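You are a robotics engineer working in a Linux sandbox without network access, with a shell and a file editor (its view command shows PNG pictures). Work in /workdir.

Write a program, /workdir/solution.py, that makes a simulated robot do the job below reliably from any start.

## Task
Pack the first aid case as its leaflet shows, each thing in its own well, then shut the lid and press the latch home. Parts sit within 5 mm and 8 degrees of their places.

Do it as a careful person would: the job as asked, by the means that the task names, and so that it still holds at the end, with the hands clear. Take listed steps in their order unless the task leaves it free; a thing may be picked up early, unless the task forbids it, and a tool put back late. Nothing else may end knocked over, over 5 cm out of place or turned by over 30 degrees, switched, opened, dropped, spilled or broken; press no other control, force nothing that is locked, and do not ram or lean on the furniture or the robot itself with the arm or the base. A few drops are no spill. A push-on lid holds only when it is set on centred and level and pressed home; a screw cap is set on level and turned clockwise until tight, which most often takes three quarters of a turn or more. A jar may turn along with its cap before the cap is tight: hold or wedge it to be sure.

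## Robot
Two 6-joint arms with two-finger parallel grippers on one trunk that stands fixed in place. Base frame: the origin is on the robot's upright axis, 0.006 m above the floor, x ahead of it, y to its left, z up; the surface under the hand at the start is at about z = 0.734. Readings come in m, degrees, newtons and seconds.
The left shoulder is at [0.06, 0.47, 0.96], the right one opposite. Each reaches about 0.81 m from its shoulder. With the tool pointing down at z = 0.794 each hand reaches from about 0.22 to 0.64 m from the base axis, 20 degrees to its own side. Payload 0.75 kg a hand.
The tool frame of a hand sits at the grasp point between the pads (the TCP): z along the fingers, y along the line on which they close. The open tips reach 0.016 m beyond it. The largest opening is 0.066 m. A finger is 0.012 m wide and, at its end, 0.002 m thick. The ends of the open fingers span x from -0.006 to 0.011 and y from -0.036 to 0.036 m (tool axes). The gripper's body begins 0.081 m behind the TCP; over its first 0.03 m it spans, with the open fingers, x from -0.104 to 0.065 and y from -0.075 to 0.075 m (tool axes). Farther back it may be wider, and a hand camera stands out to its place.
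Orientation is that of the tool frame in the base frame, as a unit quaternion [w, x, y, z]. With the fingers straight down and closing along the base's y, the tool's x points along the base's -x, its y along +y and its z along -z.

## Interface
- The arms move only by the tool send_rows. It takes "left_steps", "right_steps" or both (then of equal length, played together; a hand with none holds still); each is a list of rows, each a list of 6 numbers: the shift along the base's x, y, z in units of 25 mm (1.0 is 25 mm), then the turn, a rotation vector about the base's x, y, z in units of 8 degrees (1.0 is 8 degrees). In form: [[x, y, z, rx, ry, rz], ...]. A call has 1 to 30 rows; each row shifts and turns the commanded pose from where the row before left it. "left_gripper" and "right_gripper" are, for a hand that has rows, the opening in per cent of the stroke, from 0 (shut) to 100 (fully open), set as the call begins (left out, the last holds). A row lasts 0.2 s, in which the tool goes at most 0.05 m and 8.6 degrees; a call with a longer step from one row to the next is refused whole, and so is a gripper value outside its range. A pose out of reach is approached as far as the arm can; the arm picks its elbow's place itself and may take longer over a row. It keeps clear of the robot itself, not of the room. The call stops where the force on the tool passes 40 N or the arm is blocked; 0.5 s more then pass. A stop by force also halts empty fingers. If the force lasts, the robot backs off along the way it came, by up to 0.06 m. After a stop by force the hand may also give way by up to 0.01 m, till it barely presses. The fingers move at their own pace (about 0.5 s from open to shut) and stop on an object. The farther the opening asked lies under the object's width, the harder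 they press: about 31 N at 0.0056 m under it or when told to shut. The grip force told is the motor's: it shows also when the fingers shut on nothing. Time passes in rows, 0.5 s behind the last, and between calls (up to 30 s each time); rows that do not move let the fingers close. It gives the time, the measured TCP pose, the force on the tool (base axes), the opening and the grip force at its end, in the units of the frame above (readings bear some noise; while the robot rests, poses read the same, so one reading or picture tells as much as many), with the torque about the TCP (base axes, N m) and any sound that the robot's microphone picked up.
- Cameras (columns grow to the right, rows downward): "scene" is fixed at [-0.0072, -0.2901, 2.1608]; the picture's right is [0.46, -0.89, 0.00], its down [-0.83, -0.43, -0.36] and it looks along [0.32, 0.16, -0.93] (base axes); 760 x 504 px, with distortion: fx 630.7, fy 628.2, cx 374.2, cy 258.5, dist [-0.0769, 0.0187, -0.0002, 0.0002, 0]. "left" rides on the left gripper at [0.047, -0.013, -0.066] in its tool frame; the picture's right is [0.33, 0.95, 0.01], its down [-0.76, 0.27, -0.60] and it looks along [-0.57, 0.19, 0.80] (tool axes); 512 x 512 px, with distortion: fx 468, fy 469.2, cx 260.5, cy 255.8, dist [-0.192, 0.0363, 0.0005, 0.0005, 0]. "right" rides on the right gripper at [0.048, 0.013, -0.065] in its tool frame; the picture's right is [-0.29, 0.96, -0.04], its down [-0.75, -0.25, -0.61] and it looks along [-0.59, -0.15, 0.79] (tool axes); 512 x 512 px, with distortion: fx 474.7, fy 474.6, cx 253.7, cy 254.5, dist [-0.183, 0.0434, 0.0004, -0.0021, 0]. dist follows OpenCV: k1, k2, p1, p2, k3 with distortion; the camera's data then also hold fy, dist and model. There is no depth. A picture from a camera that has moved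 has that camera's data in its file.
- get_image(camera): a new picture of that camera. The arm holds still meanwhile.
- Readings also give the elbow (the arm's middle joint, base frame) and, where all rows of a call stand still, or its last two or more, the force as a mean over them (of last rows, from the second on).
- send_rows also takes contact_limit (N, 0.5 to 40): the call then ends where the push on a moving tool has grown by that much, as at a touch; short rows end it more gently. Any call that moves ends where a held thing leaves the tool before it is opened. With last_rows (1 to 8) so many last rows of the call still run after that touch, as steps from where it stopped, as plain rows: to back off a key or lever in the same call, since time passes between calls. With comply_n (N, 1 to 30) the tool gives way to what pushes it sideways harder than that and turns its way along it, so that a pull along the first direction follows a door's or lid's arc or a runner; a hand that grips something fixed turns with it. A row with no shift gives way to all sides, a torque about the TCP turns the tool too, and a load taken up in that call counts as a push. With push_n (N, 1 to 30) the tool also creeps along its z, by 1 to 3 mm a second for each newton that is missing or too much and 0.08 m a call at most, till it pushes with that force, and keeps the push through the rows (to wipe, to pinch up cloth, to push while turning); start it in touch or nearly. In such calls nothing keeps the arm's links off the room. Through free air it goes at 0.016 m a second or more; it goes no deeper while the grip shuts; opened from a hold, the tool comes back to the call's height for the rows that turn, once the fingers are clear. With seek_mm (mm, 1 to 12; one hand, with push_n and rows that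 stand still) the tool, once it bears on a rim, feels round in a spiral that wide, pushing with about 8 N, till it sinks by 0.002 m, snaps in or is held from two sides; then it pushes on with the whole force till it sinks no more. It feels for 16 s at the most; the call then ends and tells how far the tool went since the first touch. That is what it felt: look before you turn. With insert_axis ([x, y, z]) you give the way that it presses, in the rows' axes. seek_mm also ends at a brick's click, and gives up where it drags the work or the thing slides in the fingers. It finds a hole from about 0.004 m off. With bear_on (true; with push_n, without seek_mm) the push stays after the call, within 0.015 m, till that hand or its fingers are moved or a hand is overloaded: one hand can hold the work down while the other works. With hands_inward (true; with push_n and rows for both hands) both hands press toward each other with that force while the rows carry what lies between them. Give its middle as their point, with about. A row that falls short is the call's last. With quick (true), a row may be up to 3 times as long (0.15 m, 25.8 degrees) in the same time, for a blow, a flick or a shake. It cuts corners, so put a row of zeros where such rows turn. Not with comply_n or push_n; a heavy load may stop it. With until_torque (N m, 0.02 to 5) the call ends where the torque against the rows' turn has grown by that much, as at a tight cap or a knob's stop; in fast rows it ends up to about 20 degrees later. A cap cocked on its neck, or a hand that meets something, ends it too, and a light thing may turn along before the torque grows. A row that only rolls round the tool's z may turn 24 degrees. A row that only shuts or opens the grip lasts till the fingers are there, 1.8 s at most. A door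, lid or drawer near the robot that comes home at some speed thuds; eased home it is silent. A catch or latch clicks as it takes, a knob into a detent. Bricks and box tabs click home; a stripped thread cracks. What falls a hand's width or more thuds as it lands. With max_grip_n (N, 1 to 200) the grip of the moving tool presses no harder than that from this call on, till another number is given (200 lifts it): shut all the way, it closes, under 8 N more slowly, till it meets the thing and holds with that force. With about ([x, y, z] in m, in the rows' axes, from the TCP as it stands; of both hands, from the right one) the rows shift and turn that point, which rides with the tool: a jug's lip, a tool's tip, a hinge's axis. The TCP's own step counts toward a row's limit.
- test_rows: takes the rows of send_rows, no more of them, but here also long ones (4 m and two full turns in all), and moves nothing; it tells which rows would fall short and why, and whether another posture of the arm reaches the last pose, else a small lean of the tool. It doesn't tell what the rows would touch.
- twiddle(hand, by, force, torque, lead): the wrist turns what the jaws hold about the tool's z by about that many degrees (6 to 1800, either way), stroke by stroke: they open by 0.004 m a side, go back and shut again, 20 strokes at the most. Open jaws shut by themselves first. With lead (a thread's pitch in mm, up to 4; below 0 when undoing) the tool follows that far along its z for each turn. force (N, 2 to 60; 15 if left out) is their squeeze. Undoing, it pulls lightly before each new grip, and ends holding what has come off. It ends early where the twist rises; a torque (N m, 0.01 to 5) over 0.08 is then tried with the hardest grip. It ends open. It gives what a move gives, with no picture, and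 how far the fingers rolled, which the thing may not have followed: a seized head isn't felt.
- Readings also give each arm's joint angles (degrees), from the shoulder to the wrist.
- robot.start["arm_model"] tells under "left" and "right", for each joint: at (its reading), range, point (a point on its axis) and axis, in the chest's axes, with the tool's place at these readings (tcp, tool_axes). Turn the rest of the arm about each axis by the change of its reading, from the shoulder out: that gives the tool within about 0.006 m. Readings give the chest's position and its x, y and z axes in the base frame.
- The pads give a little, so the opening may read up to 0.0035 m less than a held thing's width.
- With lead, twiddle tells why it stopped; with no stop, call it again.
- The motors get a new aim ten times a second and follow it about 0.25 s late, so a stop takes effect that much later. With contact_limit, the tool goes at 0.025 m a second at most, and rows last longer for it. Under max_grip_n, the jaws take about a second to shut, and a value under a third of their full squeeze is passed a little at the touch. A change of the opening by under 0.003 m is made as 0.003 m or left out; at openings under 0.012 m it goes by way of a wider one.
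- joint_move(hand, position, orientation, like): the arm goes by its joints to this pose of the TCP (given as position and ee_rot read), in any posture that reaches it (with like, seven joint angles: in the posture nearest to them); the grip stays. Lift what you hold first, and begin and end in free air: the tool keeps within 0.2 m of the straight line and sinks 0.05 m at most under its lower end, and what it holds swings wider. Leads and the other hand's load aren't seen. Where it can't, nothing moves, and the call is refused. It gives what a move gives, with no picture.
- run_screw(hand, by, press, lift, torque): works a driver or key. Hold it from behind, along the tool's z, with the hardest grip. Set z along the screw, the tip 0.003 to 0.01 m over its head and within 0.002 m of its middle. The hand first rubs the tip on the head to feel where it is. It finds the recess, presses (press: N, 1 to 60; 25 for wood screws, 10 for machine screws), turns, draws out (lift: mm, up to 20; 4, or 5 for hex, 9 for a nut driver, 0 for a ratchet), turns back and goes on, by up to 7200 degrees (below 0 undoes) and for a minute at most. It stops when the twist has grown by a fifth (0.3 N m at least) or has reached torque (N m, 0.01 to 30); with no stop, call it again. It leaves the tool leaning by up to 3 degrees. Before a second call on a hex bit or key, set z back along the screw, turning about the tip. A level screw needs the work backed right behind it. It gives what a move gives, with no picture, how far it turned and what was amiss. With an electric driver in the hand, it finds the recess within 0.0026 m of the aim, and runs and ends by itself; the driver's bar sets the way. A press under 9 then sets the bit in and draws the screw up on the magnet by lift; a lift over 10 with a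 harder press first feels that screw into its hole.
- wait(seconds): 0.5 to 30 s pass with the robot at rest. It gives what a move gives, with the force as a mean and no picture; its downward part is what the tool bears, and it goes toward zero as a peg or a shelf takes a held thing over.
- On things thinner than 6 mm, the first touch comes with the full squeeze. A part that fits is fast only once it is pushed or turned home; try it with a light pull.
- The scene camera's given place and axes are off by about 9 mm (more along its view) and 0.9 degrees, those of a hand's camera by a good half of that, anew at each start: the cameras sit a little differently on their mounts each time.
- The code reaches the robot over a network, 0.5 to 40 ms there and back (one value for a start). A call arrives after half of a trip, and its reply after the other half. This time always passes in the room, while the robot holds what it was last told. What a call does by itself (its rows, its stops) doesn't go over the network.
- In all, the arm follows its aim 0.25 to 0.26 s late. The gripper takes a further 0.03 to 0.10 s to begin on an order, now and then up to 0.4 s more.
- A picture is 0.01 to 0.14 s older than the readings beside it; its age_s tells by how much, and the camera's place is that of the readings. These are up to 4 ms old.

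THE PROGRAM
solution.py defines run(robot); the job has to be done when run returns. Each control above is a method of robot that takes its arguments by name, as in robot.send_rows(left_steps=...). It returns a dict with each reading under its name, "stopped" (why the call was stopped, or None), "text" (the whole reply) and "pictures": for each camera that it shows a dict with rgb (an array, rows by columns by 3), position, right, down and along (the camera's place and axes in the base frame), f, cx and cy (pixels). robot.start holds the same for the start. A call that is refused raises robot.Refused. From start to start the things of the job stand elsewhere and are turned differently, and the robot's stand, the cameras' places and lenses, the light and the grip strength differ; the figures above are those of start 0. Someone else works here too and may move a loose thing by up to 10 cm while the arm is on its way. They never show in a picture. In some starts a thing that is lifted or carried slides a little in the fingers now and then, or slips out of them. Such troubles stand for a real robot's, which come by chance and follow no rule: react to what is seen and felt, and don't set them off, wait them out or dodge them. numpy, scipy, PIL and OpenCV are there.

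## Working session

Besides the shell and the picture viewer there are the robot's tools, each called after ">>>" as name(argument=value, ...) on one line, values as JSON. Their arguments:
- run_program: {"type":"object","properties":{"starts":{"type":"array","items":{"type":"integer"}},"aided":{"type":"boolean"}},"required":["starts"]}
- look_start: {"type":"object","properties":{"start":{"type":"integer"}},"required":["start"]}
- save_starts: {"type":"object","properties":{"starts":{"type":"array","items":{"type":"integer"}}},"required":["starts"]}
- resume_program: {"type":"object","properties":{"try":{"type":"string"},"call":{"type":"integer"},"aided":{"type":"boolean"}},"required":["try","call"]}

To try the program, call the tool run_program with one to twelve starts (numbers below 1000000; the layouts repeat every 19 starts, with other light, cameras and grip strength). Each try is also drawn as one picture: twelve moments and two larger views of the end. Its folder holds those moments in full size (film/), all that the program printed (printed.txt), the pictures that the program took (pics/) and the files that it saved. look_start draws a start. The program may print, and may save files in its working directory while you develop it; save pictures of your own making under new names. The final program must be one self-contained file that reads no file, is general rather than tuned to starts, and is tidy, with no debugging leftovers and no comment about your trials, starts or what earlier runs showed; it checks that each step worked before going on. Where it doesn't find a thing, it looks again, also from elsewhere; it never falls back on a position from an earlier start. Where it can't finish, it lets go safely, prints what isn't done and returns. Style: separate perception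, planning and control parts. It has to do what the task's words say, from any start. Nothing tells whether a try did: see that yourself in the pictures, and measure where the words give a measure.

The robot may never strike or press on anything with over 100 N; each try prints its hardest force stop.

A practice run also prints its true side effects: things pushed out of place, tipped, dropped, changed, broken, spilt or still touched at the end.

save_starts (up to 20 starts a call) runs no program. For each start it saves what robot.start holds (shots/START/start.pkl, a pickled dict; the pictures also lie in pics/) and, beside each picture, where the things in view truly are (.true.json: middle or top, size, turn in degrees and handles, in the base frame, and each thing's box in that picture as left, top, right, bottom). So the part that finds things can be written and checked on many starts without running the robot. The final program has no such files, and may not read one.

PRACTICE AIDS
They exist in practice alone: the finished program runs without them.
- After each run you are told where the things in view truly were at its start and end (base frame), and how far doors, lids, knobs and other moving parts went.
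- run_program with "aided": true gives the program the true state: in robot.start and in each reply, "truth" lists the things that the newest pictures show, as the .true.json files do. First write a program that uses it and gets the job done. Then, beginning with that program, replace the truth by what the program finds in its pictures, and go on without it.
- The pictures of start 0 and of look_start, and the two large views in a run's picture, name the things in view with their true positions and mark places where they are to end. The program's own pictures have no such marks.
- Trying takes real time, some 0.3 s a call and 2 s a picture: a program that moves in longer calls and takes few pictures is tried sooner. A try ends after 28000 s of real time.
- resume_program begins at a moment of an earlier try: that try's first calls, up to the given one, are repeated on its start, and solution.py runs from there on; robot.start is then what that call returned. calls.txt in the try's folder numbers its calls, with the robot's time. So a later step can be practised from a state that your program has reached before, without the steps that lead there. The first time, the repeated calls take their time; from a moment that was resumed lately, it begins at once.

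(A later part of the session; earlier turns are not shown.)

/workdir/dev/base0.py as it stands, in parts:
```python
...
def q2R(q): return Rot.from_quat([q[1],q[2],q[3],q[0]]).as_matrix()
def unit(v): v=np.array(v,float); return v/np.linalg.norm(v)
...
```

View /workdir/tmp/v.png

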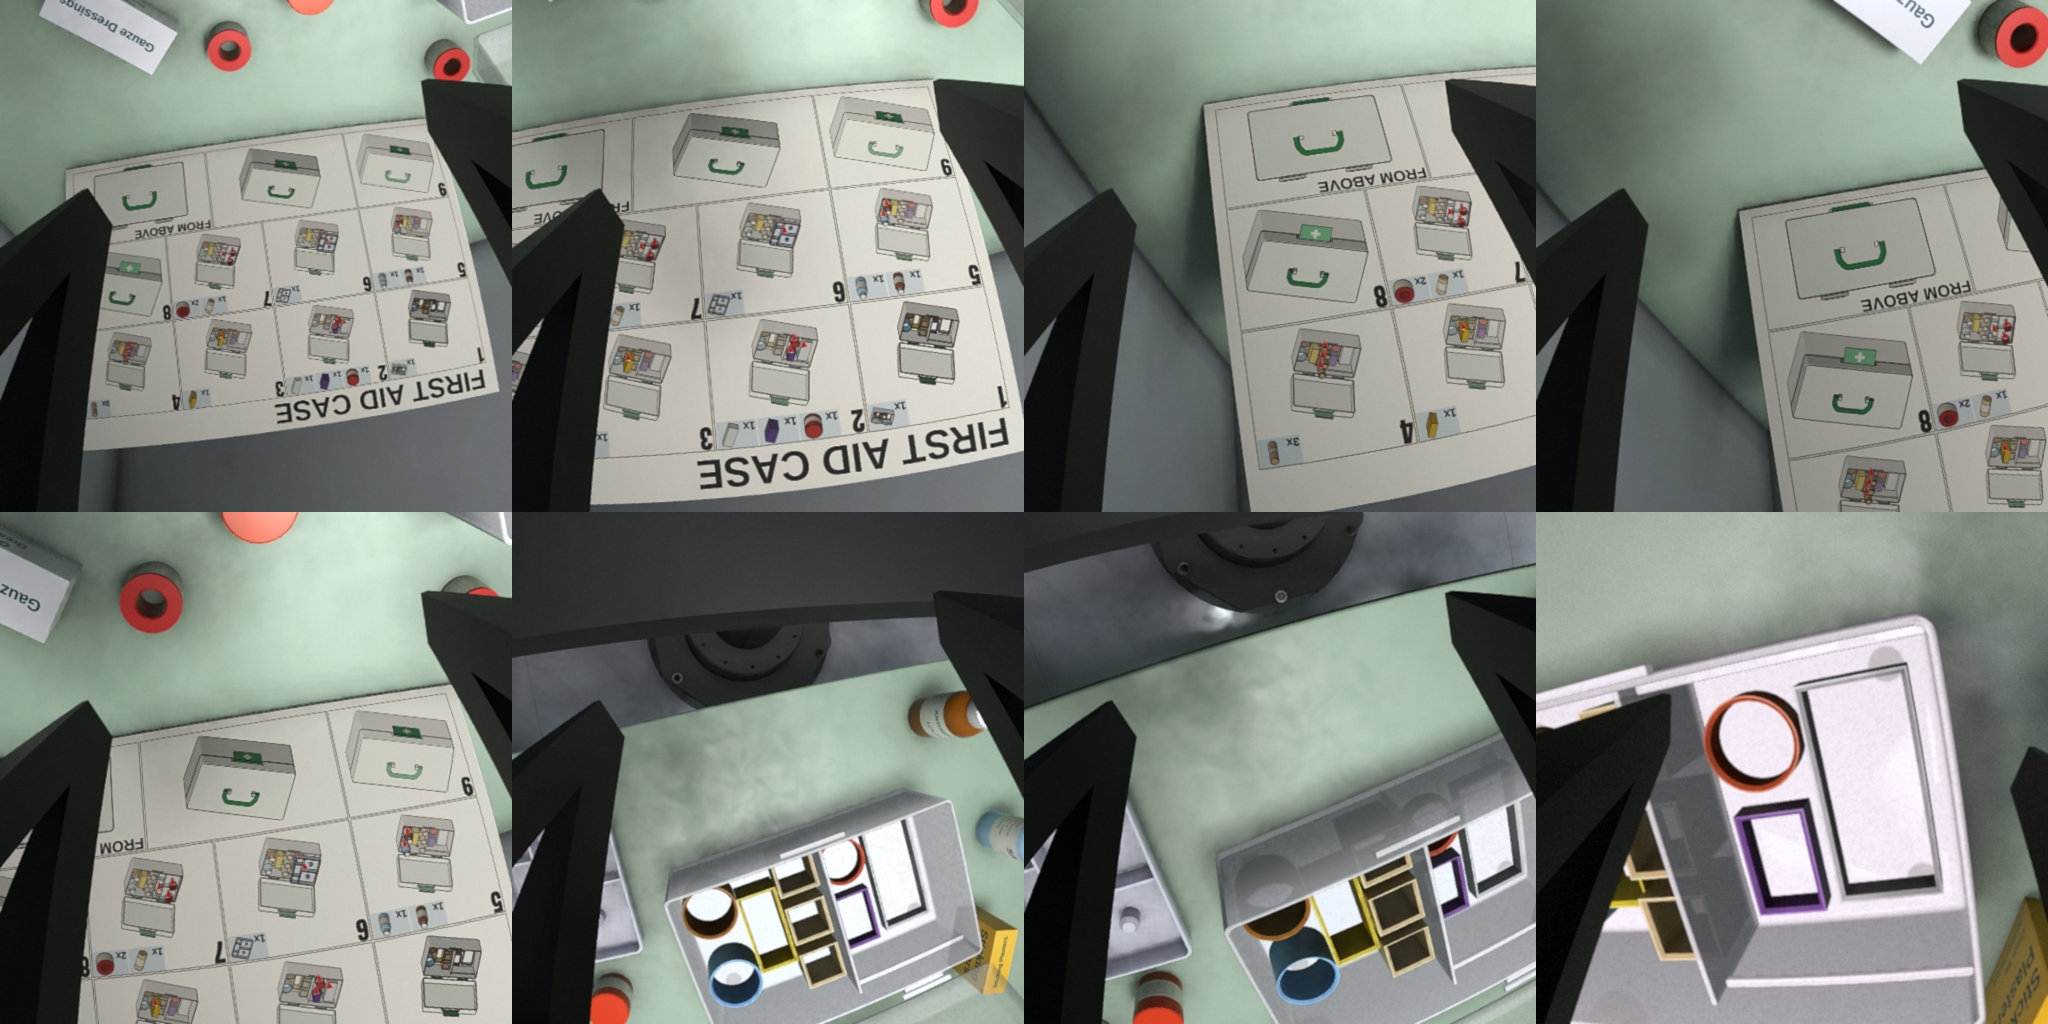

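```bash
cd /workdir; python3 -c "
import cv2,glob,numpy as np
a=cv2.imread('runs/003_start1/pics/013_right.png');b=cv2.imread('runs/003_start1/pics/008_right.png')
cr=lambda im,x,y:cv2.resize(im[y-45:y+45,x-45:x+45][::-1,::-1],(540,540),interpolation=cv2.INTER_LANCZOS4)
cv2.imwrite('tmp/v.png',np.hstack([cr(b,303,365),cr(a,290,355),cr(a,153,375)]))"
```

```text
(no output)
```

View /workdir/tmp/v.png

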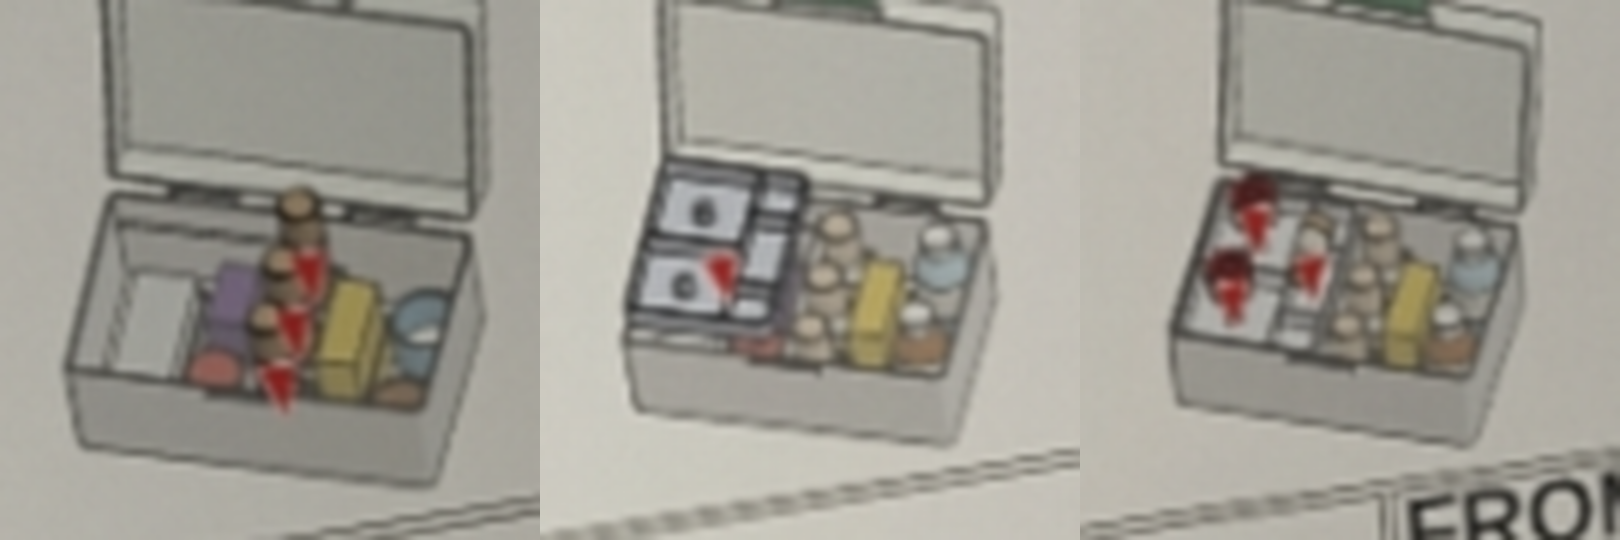

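View /workdir/runs/003_start1/film.png

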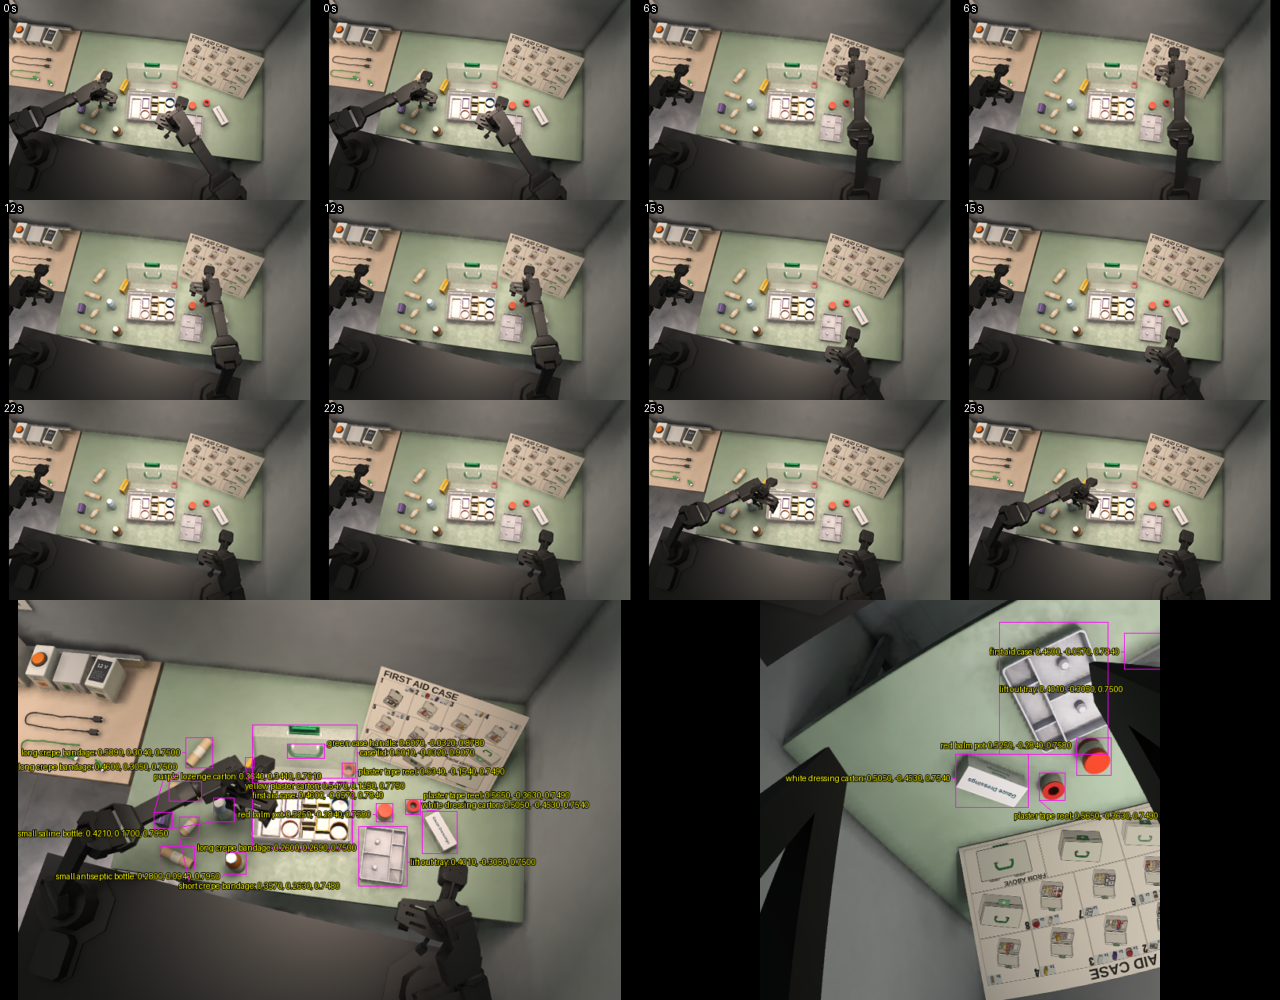

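```bash
cd /workdir; cat > tmp/a.py <<'E'
import pickle,numpy as np,sys,json
sys.path.insert(0,'dev')
from base0 import *
for s in range(0,20,2):
    d=pickle.load(open(f'shots/{s}/start.pkl','rb'))
    o=''
    for h in('left','right'):
        c=d['pictures'][h]; R=q2R(d[h+'_ee_rot']); 
        o+=f"{(R.T@(c['position']-d[h+'_position'])*1e3).round(0)} {(R.T@c['along']).round(2)} {(R.T@c['right']).round(2)} {c['f']} | "
    print(s,o)
# size regression
S={}
for s in range(19):
    for c in ['scene','left','right']:
        for t in json.load(open(f'shots/{s}/pics/000_{c}.true.json'))['things']:
            if 'size' in t:
                for i in range(3): S.setdefault((t['name'],i),{})[s]=t['size'][i]
            elif 'corners' in t:
                cc=np.array(t['corners']); e=sorted([(np.linalg.norm(cc[1]-cc[0])+np.linalg.norm(cc[2]-cc[3]))/2,(np.linalg.norm(cc[2]-cc[1])+np.linalg.norm(cc[0]-cc[3]))/2])
                S.setdefault((t['name'],0),{})[s]=e[0];S.setdefault((t['name'],1),{})[s]=e[1];S.setdefault((t['name'],2),{})[s]=2*(t['top_z']-t['centre'][2])
keys=list(S); M=np.array([[S[k].get(s,np.nan) for s in range(19)] for k in keys])
sc=M[0]/.266
for it in range(5):
    d=np.nansum(M*sc,1)/np.sum(np.isfinite(M)*sc**2,1); sc=np.nansum(M*d[:,None],0)/np.sum(np.isfinite(M)*d[:,None]**2,0)
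    f=d[0]/.266; d/=f; sc*=f
print(sc.round(4).tolist())
for k,v in zip(keys,d): print(k[0] if k[1]==0 else '',round(v*1e3,1),end='\n' if k[1]==2 else ' ')
E
python3 tmp/a.py
cat > dev/kin0.py <<'E'
from base0 import *
SH={'left':np.array([.06,.47,.96]),'right':np.array([.06,-.47,.96])}
SG={'left':np.array([-1,1,1,-1,1,-1.]),'right':np.ones(6)}
L1,A1,L2,L3=np.hypot(.05955,.3),np.arctan2(.05955,.3),.3,.1998
def rz(a): c,s=np.cos(a),np.sin(a); return np.array([[c,-s,0],[s,c,0],[0,0,1]])
def ry(a): c,s=np.cos(a),np.sin(a); return np.array([[c,0,s],[0,1,0],[-s,0,c]])
def rx(a): c,s=np.cos(a),np.sin(a); return np.array([[1,0,0],[0,c,-s],[0,s,c]])
def fk(h,q):
    A=rz(q[0]); F=A@ry(q[1]+q[2]); R=F@rz(q[3])@ry(q[4])@rz(q[5])
    return SH[h]+(A@ry(q[1]+A1))[:,2]*L1+F[:,2]*L2+R[:,2]*L3,R
def ik(h,p,R):
    w=p-R[:,2]*L3-SH[h]; q0=np.arctan2(w[1],w[0]); d=np.linalg.norm(w)
    if d>L1+L2-.003: return None
    a=np.arctan2(np.hypot(w[0],w[1]),w[2])-np.arccos((L1*L1+d*d-L2*L2)/(2*L1*d))
    e=np.pi-np.arccos((L1*L1+L2*L2-d*d)/(2*L1*L2))
    M=(rz(q0)@ry(a+e)).T@R
    q=np.array([q0,a-A1,e+A1,np.arctan2(M[1,2],M[0,2]),np.arccos(M[2,2]),np.arctan2(M[2,1],-M[2,0])])
    lo,hi=np.radians([-170,-100,2,-170,10,-172]),np.radians([170,68,175,170,123,172])
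    return q if np.all((q>lo)&(q<hi)) else None
def qm(o,h): return np.radians(np.delete(o[h+'_joint angles'],2))*SG[h]
class B2(B):
    def rows(s,h,poses,grip=None,**kw):
        p0,R0=s.cmd[h]; rows=[]
        for p,R in poses:
            rows.append([float(x) for x in np.r_[(p-p0)/.025,np.degrees(Rot.from_matrix(R@R0.T).as_rotvec())/8]]); p0,R0=p,R
        for i in range(0,len(rows),30):
            a={h+'_steps':rows[i:i+30]}
            if grip is not None: a[h+'_gripper']=grip
            s.last=s.r.send_rows(**a,**kw)
            if s.last['stopped']: print('STOP',s.last['stopped'])
        s.cmd[h]=(p0,R0)
        s.log.append(dict(kind='move',h=h,cmd=(p0,R0),o={k:v for k,v in s.last.items() if k!='truth'}))
    def jm(s,h,q,grip=None):
        q0=ik(h,*s.cmd[h]); n=1
        while True:
            P=[fk(h,q0+(q-q0)*i/n) for i in range(n+1)]
            if all(np.linalg.norm(a[0]-b[0])<.04 and Rot.from_matrix(a[1]@b[1].T).magnitude()<.14 for a,b in zip(P,P[1:])): break
            n+=1
        s.rows(h,P[1:],grip)
    def go(s,h,p,R,grip=None):
        q=ik(h,np.array(p),R)
        if q is None: print('no ik',h,p); return False
        s.jm(h,q,grip); return True
    def campose(s,h,pos,target,down):
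        z=unit(np.array(target)-pos); x=unit(np.cross(down,z)); Rc=np.array([x,np.cross(z,x),z]).T
        R=Rot.from_matrix(Rc@s.cam[h][1].T).as_matrix()
        return np.array(pos)-R@s.cam[h][0],R
    def pic(s,c,tag=''):
        o=s.r.get_image(camera=c); s.log.append(dict(kind='pic',h=c,tag=tag,pic=o['pictures'][c],truth=o.get('truth'),o={k:v for k,v in s.last.items() if k not in('truth','pictures')})); return o
    def save(s): pickle.dump((s.r.start,s.log),open('log.pkl','wb'))
D=np.diag([-1.,1,-1])
E
cat > solution.py <<'E'
import sys; sys.path.insert(0,'/workdir/dev')
from kin0 import *
def run(robot):
    b=B2(robot); rng=np.random.default_rng(0)
    print(robot.test_rows(left_steps=[[0,0,0,0,0,0],[20,0,0,0,0,0]])['text'])
    h='left'
    b.go('left',[.33,.1,1.0],D); b.go('right',[.3,-.35,1.1],D)
    # look at the left gripper from the side
    t=np.array([.33,.1,1.07])
    for dn in ([0,0,1],):
        b.go('right',*b.campose('right',t+[0,-.32,0.0],t+[0,0,-.03],dn))
    for a,g in [(0,100),(-90,100),(-90,0),(-90,50),(-45,100),(45,100),(90,100)]:
        b.go('left',[.33,.1,1.0],rz(np.radians(a))@D,g); b.last=robot.wait(seconds=1); b.pic('right','grip')
    b.go('left',[.33,.05,1.07],rx(np.radians(-90))@D,100); b.pic('right','grip')
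    b.go('right',[.3,-.35,1.1],D)
    b.go('left',[.4,.25,1.0],D)
    q=ik(h,*b.cmd[h])
    for j in range(6):
        for d in [2,.15,.15,.3,0,-.15,-.15,-.3,-.3,-.3,-.5,-2,.5,.5,.8]:
            q[j]+=np.radians(d); b.jm(h,q)
    b.save()
E
```

```text
0 [ 48. -12. -64.] [-0.57  0.19  0.8 ] [0.33 0.95 0.01] 468.0 | [ 49.  11. -65.] [-0.59 -0.15  0.79] [-0.29  0.96 -0.04] 474.7 | 
2 [ 52. -11. -63.] [-0.64  0.12  0.76] [0.29 0.95 0.09] 548.1 | [ 54.  12. -65.] [-0.63 -0.2   0.75] [-0.32  0.95 -0.02] 514.4 | 
4 [ 51. -13. -64.] [-0.59  0.1   0.8 ] [0.21 0.98 0.03] 445.1 | [ 51.  17. -68.] [-0.62 -0.09  0.78] [-0.17  0.99 -0.02] 485.7 | 
6 [ 49. -10. -64.] [-0.64  0.13  0.75] [0.19 0.98 0.  ] 525.5 | [ 54.  14. -68.] [-0.59 -0.16  0.8 ] [-0.27  0.96 -0.01] 515.0 | 
8 [ 55. -12. -64.] [-0.58  0.11  0.81] [0.2  0.98 0.01] 536.5 | [ 58.   9. -67.] [-0.51 -0.18  0.84] [-0.3   0.95  0.02] 504.3 | 
10 [ 55. -15. -65.] [-0.59  0.11  0.8 ] [0.29 0.95 0.08] 523.8 | [ 52.  18. -68.] [-0.6  -0.18  0.78] [-0.31  0.95 -0.02] 461.6 | 
12 [ 50. -10. -65.] [-0.62  0.17  0.76] [ 0.19  0.98 -0.06] 502.1 | [ 53.   9. -66.] [-0.58 -0.12  0.81] [-0.27  0.96 -0.05] 509.1 | 
14 [ 48. -14. -65.] [-0.57  0.1   0.82] [0.31 0.95 0.1 ] 466.8 | [ 52.  12. -68.] [-0.6  -0.1   0.79] [-0.3   0.95 -0.11] 518.8 | 
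16 [ 50. -11. -66.] [-0.62  0.21  0.75] [ 0.28  0.96 -0.04] 464.7 | [ 49.  16. -63.] [-0.54 -0.2   0.82] [-0.23  0.97  0.08] 500.9 | 
18 [ 54. -11. -63.] [-0.56  0.21  0.8 ] [0.37 0.93 0.01] 494.8 | [ 50.  14. -69.] [-0.53 -0.12  0.84] [-0.32  0.94 -0.07] 516.0 | 
[1.0339, 1.0125, 0.9924, 0.969, 0.973, 0.9887, 0.9441, 0.9869, 0.939, 0.9576, 1.0191, 0.9761, 0.9829, 0.9842, 0.9451, 0.9663, 0.9483, 0.971, 0.9623]
first aid case 266.0  175.9  95.6
white dressing carton 45.4  108.5  35.5
purple lozenge carton 29.6  51.3  49.3
yellow plaster carton 29.6  73.9  76.9
small saline bottle 44.4  44.4  117.2
small antiseptic bottle 44.4  44.4  117.2
red balm pot 41.4  41.4  44.4
long crepe bandage 29.6  97.5  27.5
lift out tray 119.2  153.7  27.6
short crepe bandage 27.2  58.9  25.3
plaster tape reel 38.4  38.4  26.6
```

>>> run_program(starts=[1])

```text
start 1: the program ran to its end; ended at 112 s after 119 calls; force stops 0; side effects: none; picture: runs/004_start1/film.png
truly, at the start (base frame, m): first aid case middle [0.46, -0.057, 0.784], turned -80.0 degrees; white dressing carton middle [0.505, -0.453, 0.754], turned 130.0 degrees; purple lozenge carton middle [0.364, 0.341, 0.761], turned -84.0 degrees; yellow plaster carton middle [0.547, 0.125, 0.775], turned 77.0 degrees; small saline bottle middle [0.421, 0.17, 0.795], turned 67.0 degrees; small antiseptic bottle middle [0.28, 0.094, 0.795], turned 39.0 degrees; red balm pot middle [0.525, -0.284, 0.758], turned 18.0 degrees; long crepe bandage middle [0.46, 0.305, 0.75]; long crepe bandage middle [0.26, 0.269, 0.75]; long crepe bandage middle [0.589, 0.304, 0.75]; lift out tray middle [0.401, -0.305, 0.75], turned -85.0 degrees; short crepe bandage middle [0.357, 0.263, 0.748]; plaster tape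 reel middle [0.565, -0.363, 0.749], turned -148.0 degrees; plaster tape reel middle [0.634, -0.154, 0.749], turned -99.0 degrees; case lid middle [0.601, -0.032, 0.907], turned to 110.0 degrees (shut 0.0, open 110.0); green latch middle [0.615, -0.029, 1.007], turned to 70.0 degrees (shut 0.0, open 80.0)
truly, at the end (base frame, m): first aid case middle [0.46, -0.057, 0.784], turned -80.0 degrees; white dressing carton middle [0.505, -0.453, 0.754], turned 130.0 degrees; purple lozenge carton middle [0.364, 0.341, 0.761], turned -84.0 degrees; yellow plaster carton middle [0.547, 0.125, 0.775], turned 77.0 degrees; small saline bottle middle [0.421, 0.17, 0.795], turned 67.0 degrees; small antiseptic bottle middle [0.28, 0.094, 0.795], turned 39.0 degrees; red balm pot middle [0.525, -0.284, 0.758], turned 18.0 degrees; long crepe bandage middle [0.46, 0.305, 0.75]; long crepe bandage middle [0.26, 0.269, 0.75]; long crepe bandage middle [0.589, 0.304, 0.75]; lift out tray middle [0.401, -0.305, 0.75], turned -85.0 degrees; short crepe bandage middle [0.357, 0.263, 0.748]; plaster tape reel middle [0.565, -0.363, 0.749], turned -148.0 degrees; plaster tape reel middle [0.634, -0.154, 0.749], turned -99.0 degrees; green latch middle [0.615, -0.029, 1.007], turned to 70.0 degrees (shut 0.0, open 80.0); case lid middle [0.601, -0.032, 0.907], turned to 110.0 degrees (shut 0.0, open 110.0)
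truly, parts that move: case lid turns from 0 (shut) to 110 (open) degrees: 110 at the start, 110 to 110 on the way, 110 at the end; green latch turns from 0 (shut) to 80 (open) degrees: 70 at the start, 70 to 70 on the way, 70 at the end
left hand would fall short: row 2 (row 2: the arm is stretched; short by 0.351 m and 0.0 degrees; no clear posture reaches the last pose from here)
```

```bash
cd /workdir; cat > tmp/a.py <<'E'
import sys; sys.path.insert(0,'dev')
from kin0 import *
np.set_printoptions(suppress=True,linewidth=200)
st,log=pickle.load(open('runs/004_start1/log.pkl','rb'))
mv=[l for l in log if l['kind']=='move']
for l in mv[:-90]:
    h=l['h'];o=l['o']; qc=ik(h,*l['cmd']); q=qm(o,h); p,R=fk(h,q)
    print(h,np.degrees(qc).round(0),np.degrees(q-qc).round(2),((p-o[h+'_position'])*1e3).round(1),o[h+'_width'])
for j in range(6):
    L=mv[-90:][15*j:15*j+15]
    qc=np.degrees([ik('left',*l['cmd']) for l in L]); q=np.degrees([ik('left',np.array(l['o']['left_position']),q2R(l['o']['left_ee_rot'])) for l in L])
    print(j,'cmd',(qc[:,j]-qc[0,j]).round(2)); print('  mea',(q[:,j]-qc[0,j]).round(2),(q-qc)[-1].round(2))
ims=[l['pic']['rgb'][::-1,::-1,::-1] for l in log if l['kind']=='pic']
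ims=[(255*(i/255.)**.55).astype(np.uint8) for i in ims]
cv2.imwrite('tmp/v.png',np.vstack([np.hstack(ims[:4]),np.hstack(ims[4:8])]))
E
python3 tmp/a.py
```

```text
left [-54.  20.  74.  -0.  86. -54.] [-0.02 -0.66  0.43  0.1  -0.07  0.18] [-0.1 -0.3  0.6] 0.066
right [ 27. -17. 100.  -0.  97.  27.] [ 0.03  1.28 -0.9   0.    0.43  0.13] [-0.1  0.  -0.1] 0.066
right [ 35.  -4. 106.  43.  58. -92.] [-0.72  0.04 -1.14 -0.11  2.15  0.09] [0.  0.2 0.2] 0.066
left [-54.  20.  74.  -0.  86. -54.] [-0.12 -0.66  0.43  0.2   0.03  0.08] [-0.2  0.3  0.2] 0.066
left [-54.  20.  74.  -0.  86.  36.] [ 0.38  0.24 -0.87 -1.1   1.23  0.38] [-0.3 -0.1 -0.2] 0.066
left [-54.  20.  74.  -0.  86.  36.] [ 0.48  0.34 -1.07 -1.    1.43  0.48] [0.4 0.2 0.2] 0.0
left [-54.  20.  74.  -0.  86.  36.] [ 0.48  0.34 -1.07 -1.2   1.43  0.48] [-0.   0.1  0.1] 0.0329
left [-54.  20.  74.  -0.  86.  -9.] [ 0.48  0.34 -0.77 -0.8   0.53  0.98] [-0.1  0.2 -0.3] 0.066
left [-54.  20.  74.  -0.  86. -99.] [-0.32  0.34 -0.37  0.8   0.63  0.28] [-0.3 -0.2 -0.6] 0.066
left [ -54.   20.   74.   -0.   86. -144.] [-0.32  0.54 -1.37  1.1   1.93  0.18] [0.2 0.1 0.1] 0.066
left [ -39.    9.  117. -116.   59.   43.] [-0.7   1.33 -0.26 -0.72 -0.8  -0.48] [-0.4 -0.2 -0.1] 0.066
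right [ 27. -17. 100.  -0.  97.  27.] [-0.37  0.98 -0.    0.7   0.13 -0.97] [ 0.1 -0.1 -0.2] 0.066
left [-33.  10.  89.   0.  81. -33.] [ 0.21  0.74  0.11 -0.9   0.15  0.71] [ 0.1 -0.3  0.3] 0.066
0 cmd [ 0.    0.15  0.3   0.6   0.6   0.45  0.3   0.   -0.3  -0.6  -1.1  -3.1  -2.6  -2.1  -1.3 ]
  mea [-0.    0.16  0.19  0.55  0.55  0.55  0.55  0.29  0.02 -0.27 -0.69 -2.72 -2.61 -2.13 -1.49] [-0.19  0.75 -0.17 -0.18  0.13  0.2 ]
1 cmd [ 0.    0.15  0.3   0.6   0.6   0.45  0.3   0.   -0.3  -0.6  -1.1  -3.1  -2.6  -2.1  -1.3 ]
  mea [-0.86 -0.86 -0.63 -0.24 -0.24 -0.25 -0.21 -0.18 -0.16 -0.18 -0.19 -1.59 -1.7  -1.74 -1.74] [-0.03 -0.44 -0.22 -0.19  0.25  0.24]
2 cmd [ 0.    0.15  0.3   0.6   0.6   0.45  0.3   0.   -0.3  -0.6  -1.1  -3.1  -2.6  -2.1  -1.3 ]
  mea [-1.   -0.64 -0.45 -0.12 -0.16 -0.19 -0.19 -0.18 -0.31 -0.37 -0.9  -3.08 -3.1  -3.1  -2.32] [-0.02 -0.42 -1.02 -0.15  0.49  0.25]
3 cmd [ 0.    0.15  0.3   0.6   0.6   0.45  0.3   0.   -0.3  -0.6  -1.1  -3.1  -2.6  -2.1  -1.3 ]
  mea [-0.54 -0.28 -0.19  0.11  0.11  0.11  0.11 -0.15 -0.15 -0.51 -0.92 -3.01 -3.01 -2.4  -1.92] [ 0.06 -0.45 -0.34 -0.62  0.12  0.17]
4 cmd [ 0.    0.15  0.3   0.6   0.6   0.45  0.3   0.   -0.3  -0.6  -1.1  -3.1  -2.6  -2.1  -1.3 ]
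  mea [ 0.06  0.16  0.48  0.48  0.48  0.48  0.48  0.48 -0.1  -0.1  -0.63 -2.73 -2.3  -1.66 -1.38] [-0.   -0.4  -0.42 -0.1  -0.08  0.03]
5 cmd [ 0.    0.15  0.3   0.6   0.6   0.45  0.3   0.   -0.3  -0.6  -1.1  -3.1  -2.6  -2.1  -1.3 ]
  mea [-0.2   0.13  0.13  0.47  0.47  0.47  0.47  0.11  0.11 -0.16 -1.01 -2.94 -2.6  -2.48 -1.54] [ 0.06 -0.37 -0.46 -0.24  0.37 -0.24]
```

View /workdir/tmp/v.png

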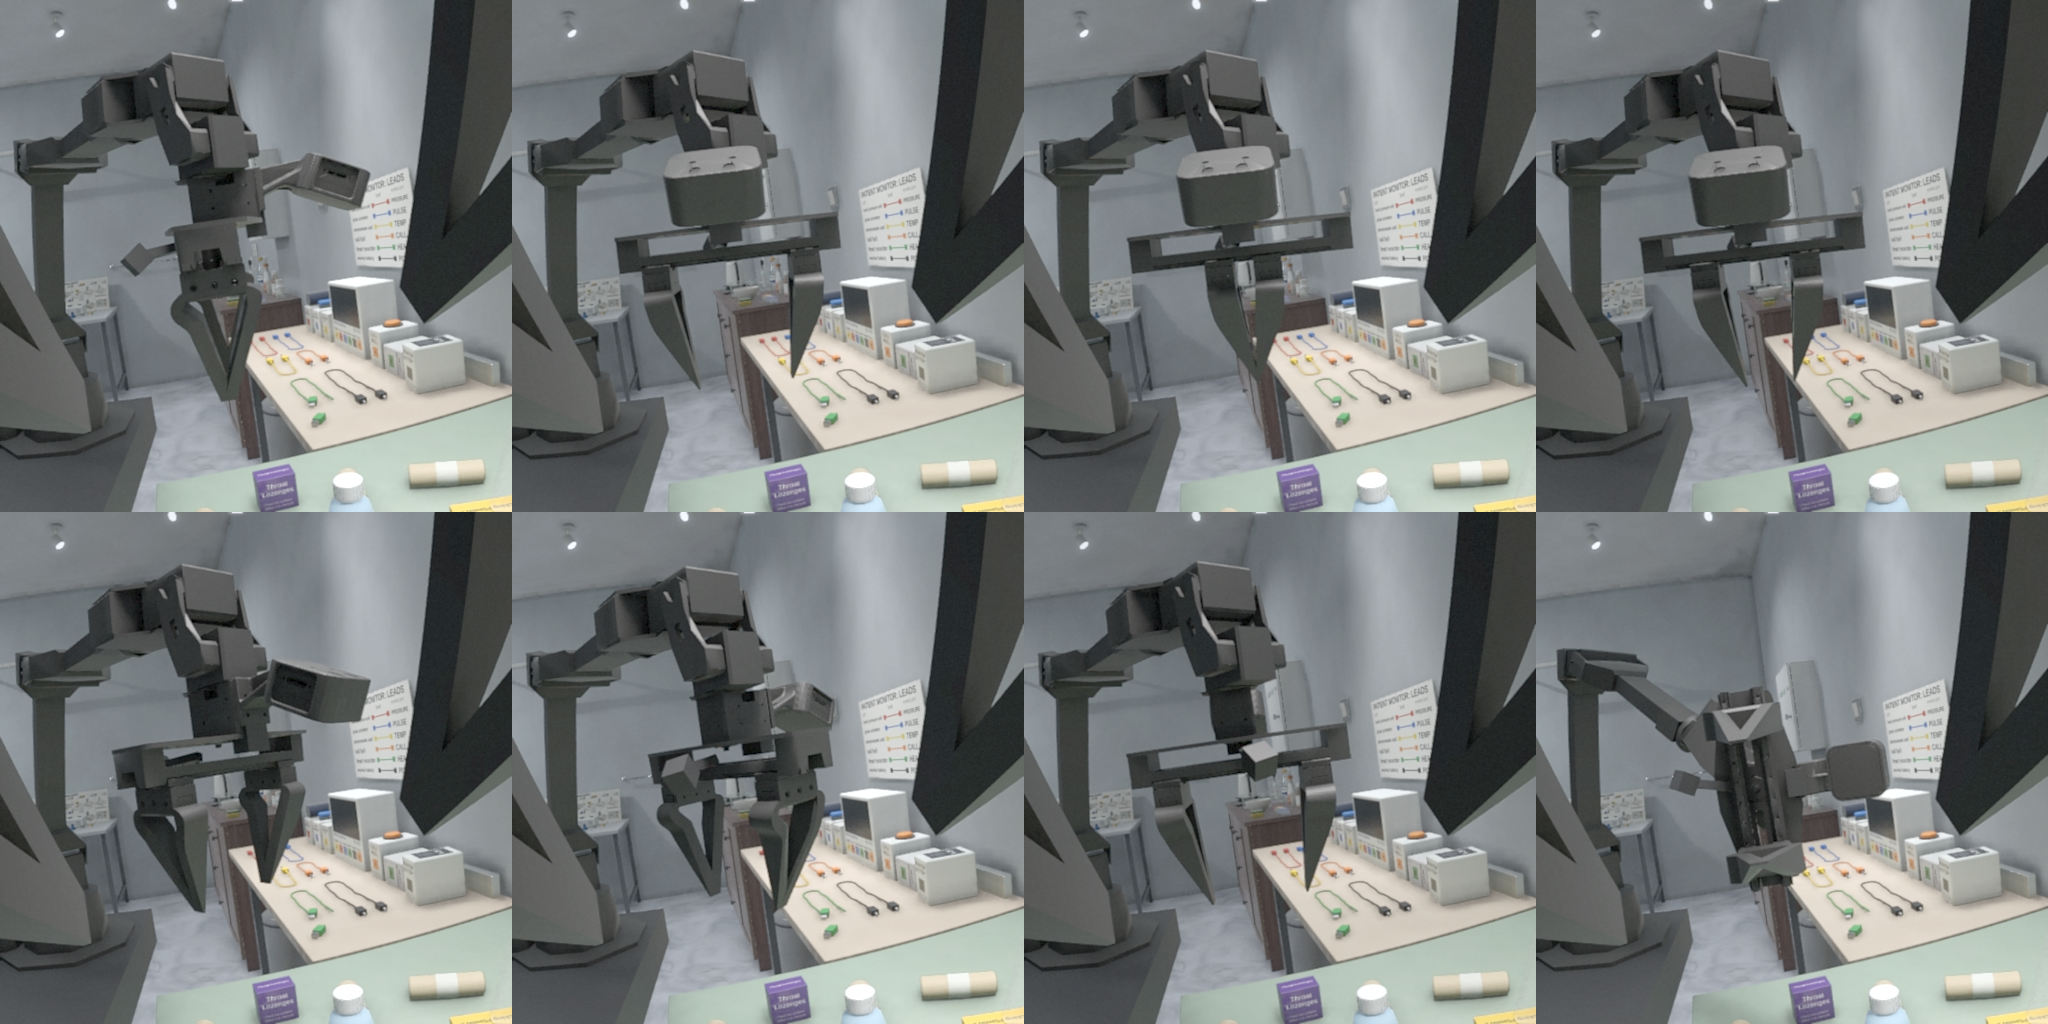

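```bash
cd /workdir; cat > tmp/a.py <<'E'
import sys; sys.path.insert(0,'dev')
from kin0 import *
st,log=pickle.load(open('runs/004_start1/log.pkl','rb'))
P=[l for l in log if l['kind']=='pic']
out=[]
for k,ax,off in [(0,0,-.045),(6,1,.0)]:
    l=P[k]; c=l['pic']; p=np.array(l['o']['left_position']); R=q2R(l['o']['left_ee_rot'])
    S=4; u,v=np.meshgrid(np.arange(-130*S,100*S)/S/1e3,np.arange(-230*S,40*S)/S/1e3)
    X=np.zeros(u.shape+(3,)); X[...,ax]=u; X[...,1-ax]=off; X[...,2]=v
    C=(X@R.T+p-c['position'])@np.array([c['right'],c['down'],c['along']]).T
    n=C[...,:2]/C[...,2:]; r2=(n**2).sum(-1,keepdims=True); n=n*(1+c['dist'][0]*r2+c['dist'][1]*r2**2)
    m=(n*[c['f'],c['fy']]+[c['cx'],c['cy']]).astype(np.float32)
    im=cv2.remap((255*(c['rgb'][...,::-1]/255.)**.5).astype(np.uint8),m,None,cv2.INTER_CUBIC)
    g=im.copy()
    for x in range(-130,100,10):
        cv2.line(g,((x+130)*S,0),((x+130)*S,2000),(0,0,255) if x%50==0 else (255,255,0),1); 
        if x%20==0: cv2.putText(im,str(x),((x+130)*S-10,12),0,.4,(0,0,0))
    for z in range(-230,40,10):
        cv2.line(g,(0,(z+230)*S),(2000,(z+230)*S),(0,0,255) if z%50==0 else (255,255,0),1); cv2.putText(im,str(z),(0,(z+230)*S+4),0,.4,(0,0,0))
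    out.append(cv2.addWeighted(im,.7,g,.3,0))
cv2.imwrite('tmp/v.png',np.hstack(out))
E
python3 tmp/a.py
```

```text
(no output)
```

View /workdir/tmp/v.png

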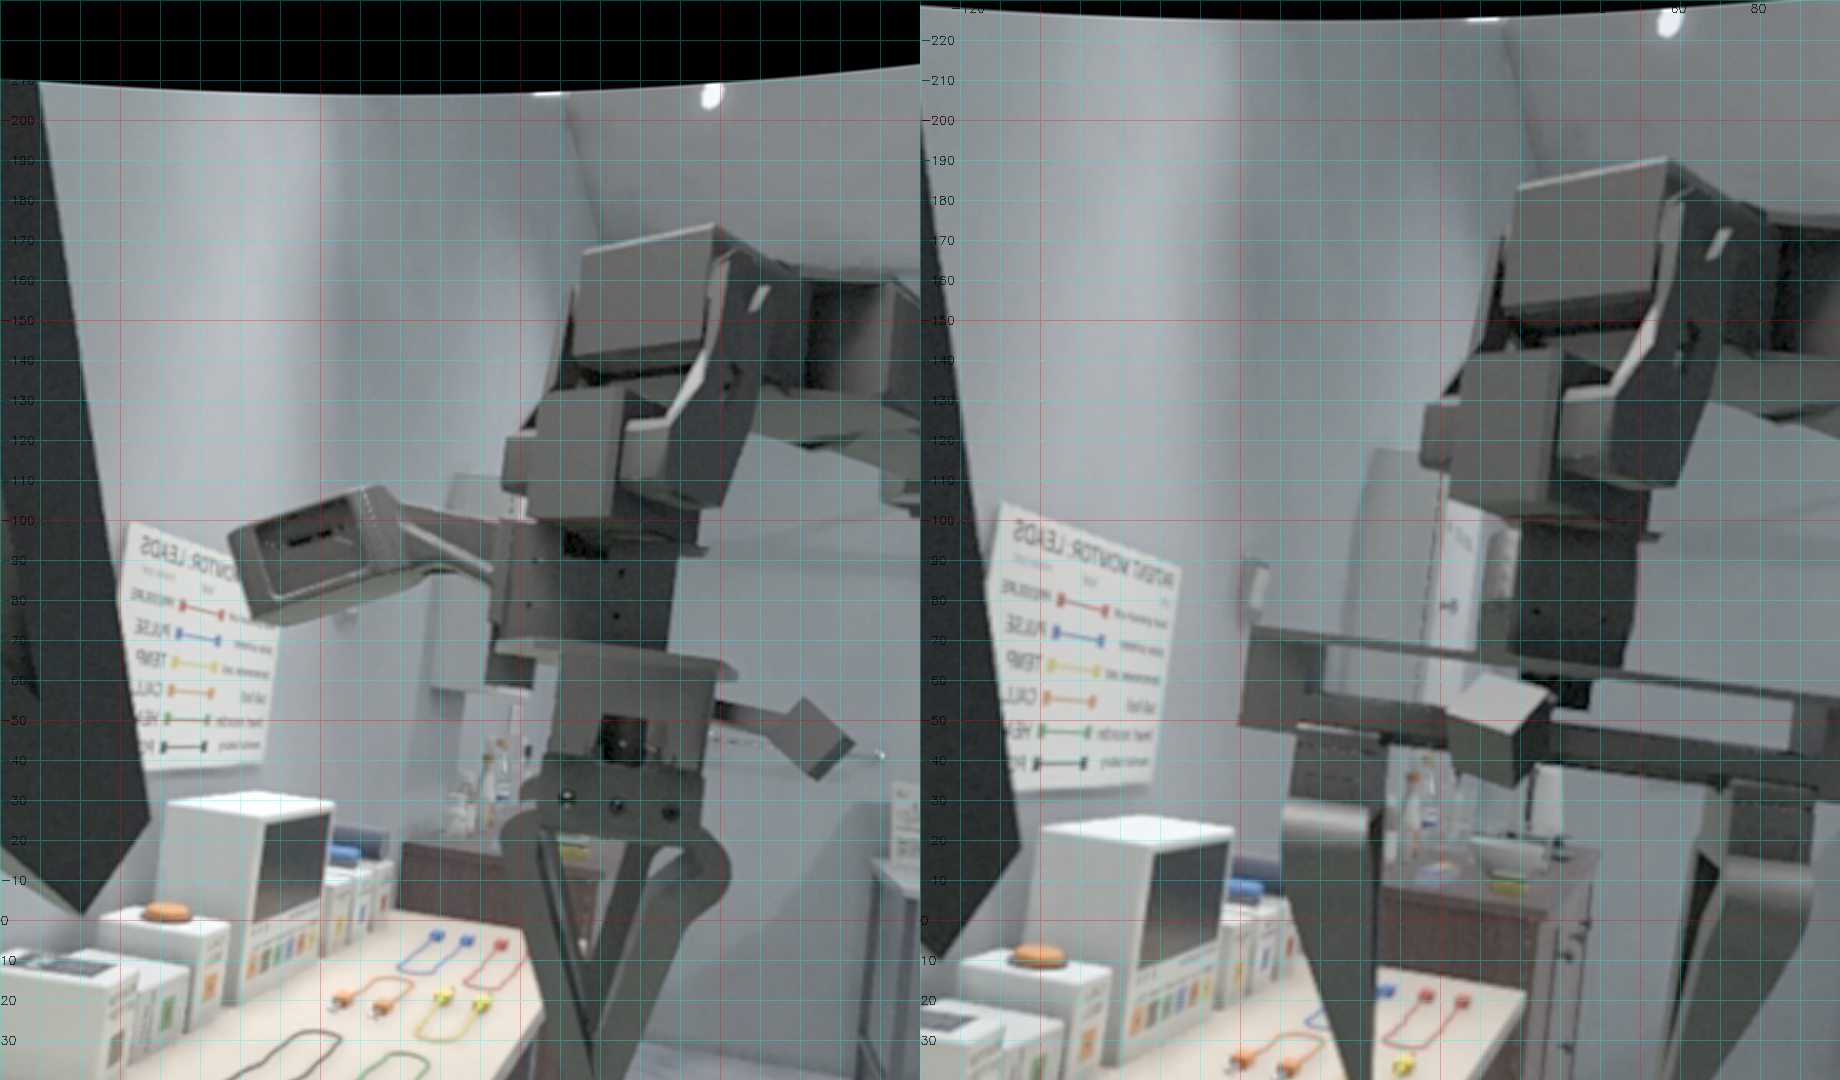

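```bash
cd /workdir; cat > tmp/a.py <<'E'
import sys; sys.path.insert(0,'dev')
from kin0 import *
st,log=pickle.load(open('runs/004_start1/log.pkl','rb'))
P=[l for l in log if l['kind']=='pic']
out=[]
for k,ax,off,du,dv,an in [(0,0,-.045,.019,.031,4.5),(6,1,.0,.018,.031,6.6),(2,1,0,-.018,.031,-6.6)]:
    l=P[k]; c=l['pic']; p=np.array(l['o']['left_position']); R=q2R(l['o']['left_ee_rot'])
    S=5; W=(75 if k!=2 else 40); u,v=np.meshgrid(np.arange(-W*S,W*S)/S/1e3,np.arange(-110*S,30*S)/S/1e3)
    a=np.radians(an); u,v=u*np.cos(a)-v*np.sin(a)+du,u*np.sin(a)+v*np.cos(a)+dv
    X=np.zeros(u.shape+(3,)); X[...,ax]=u; X[...,1-ax]=off; X[...,2]=v
    C=(X@R.T+p-c['position'])@np.array([c['right'],c['down'],c['along']]).T
    n=C[...,:2]/C[...,2:]; r2=(n**2).sum(-1,keepdims=True); n=n*(1+c['dist'][0]*r2+c['dist'][1]*r2**2)
    m=(n*[c['f'],c['fy']]+[c['cx'],c['cy']]).astype(np.float32)
    im=cv2.remap((255*(c['rgb'][...,::-1]/255.)**.5).astype(np.uint8),m,None,cv2.INTER_CUBIC)
    g=im.copy()
    for x in range(-70,71,10):
        cv2.line(g,((x+W)*S,0),((x+W)*S,2000),(0,0,255) if x%50==0 else (255,255,0),1); 
        if x%20==0: cv2.putText(im,str(x),((x+W)*S-10,12),0,.4,(0,0,0))
    for z in range(-110,40,10):
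        cv2.line(g,(0,(z+110)*S),(2000,(z+110)*S),(0,0,255) if z%50==0 else (255,255,0),1); cv2.putText(im,str(z),(0,(z+110)*S+4),0,.4,(0,0,0))
    out.append(cv2.addWeighted(im,.7,g,.3,0))
cv2.imwrite('tmp/v.png',np.hstack(out))
E
python3 tmp/a.py
```

```text
(no output)
```

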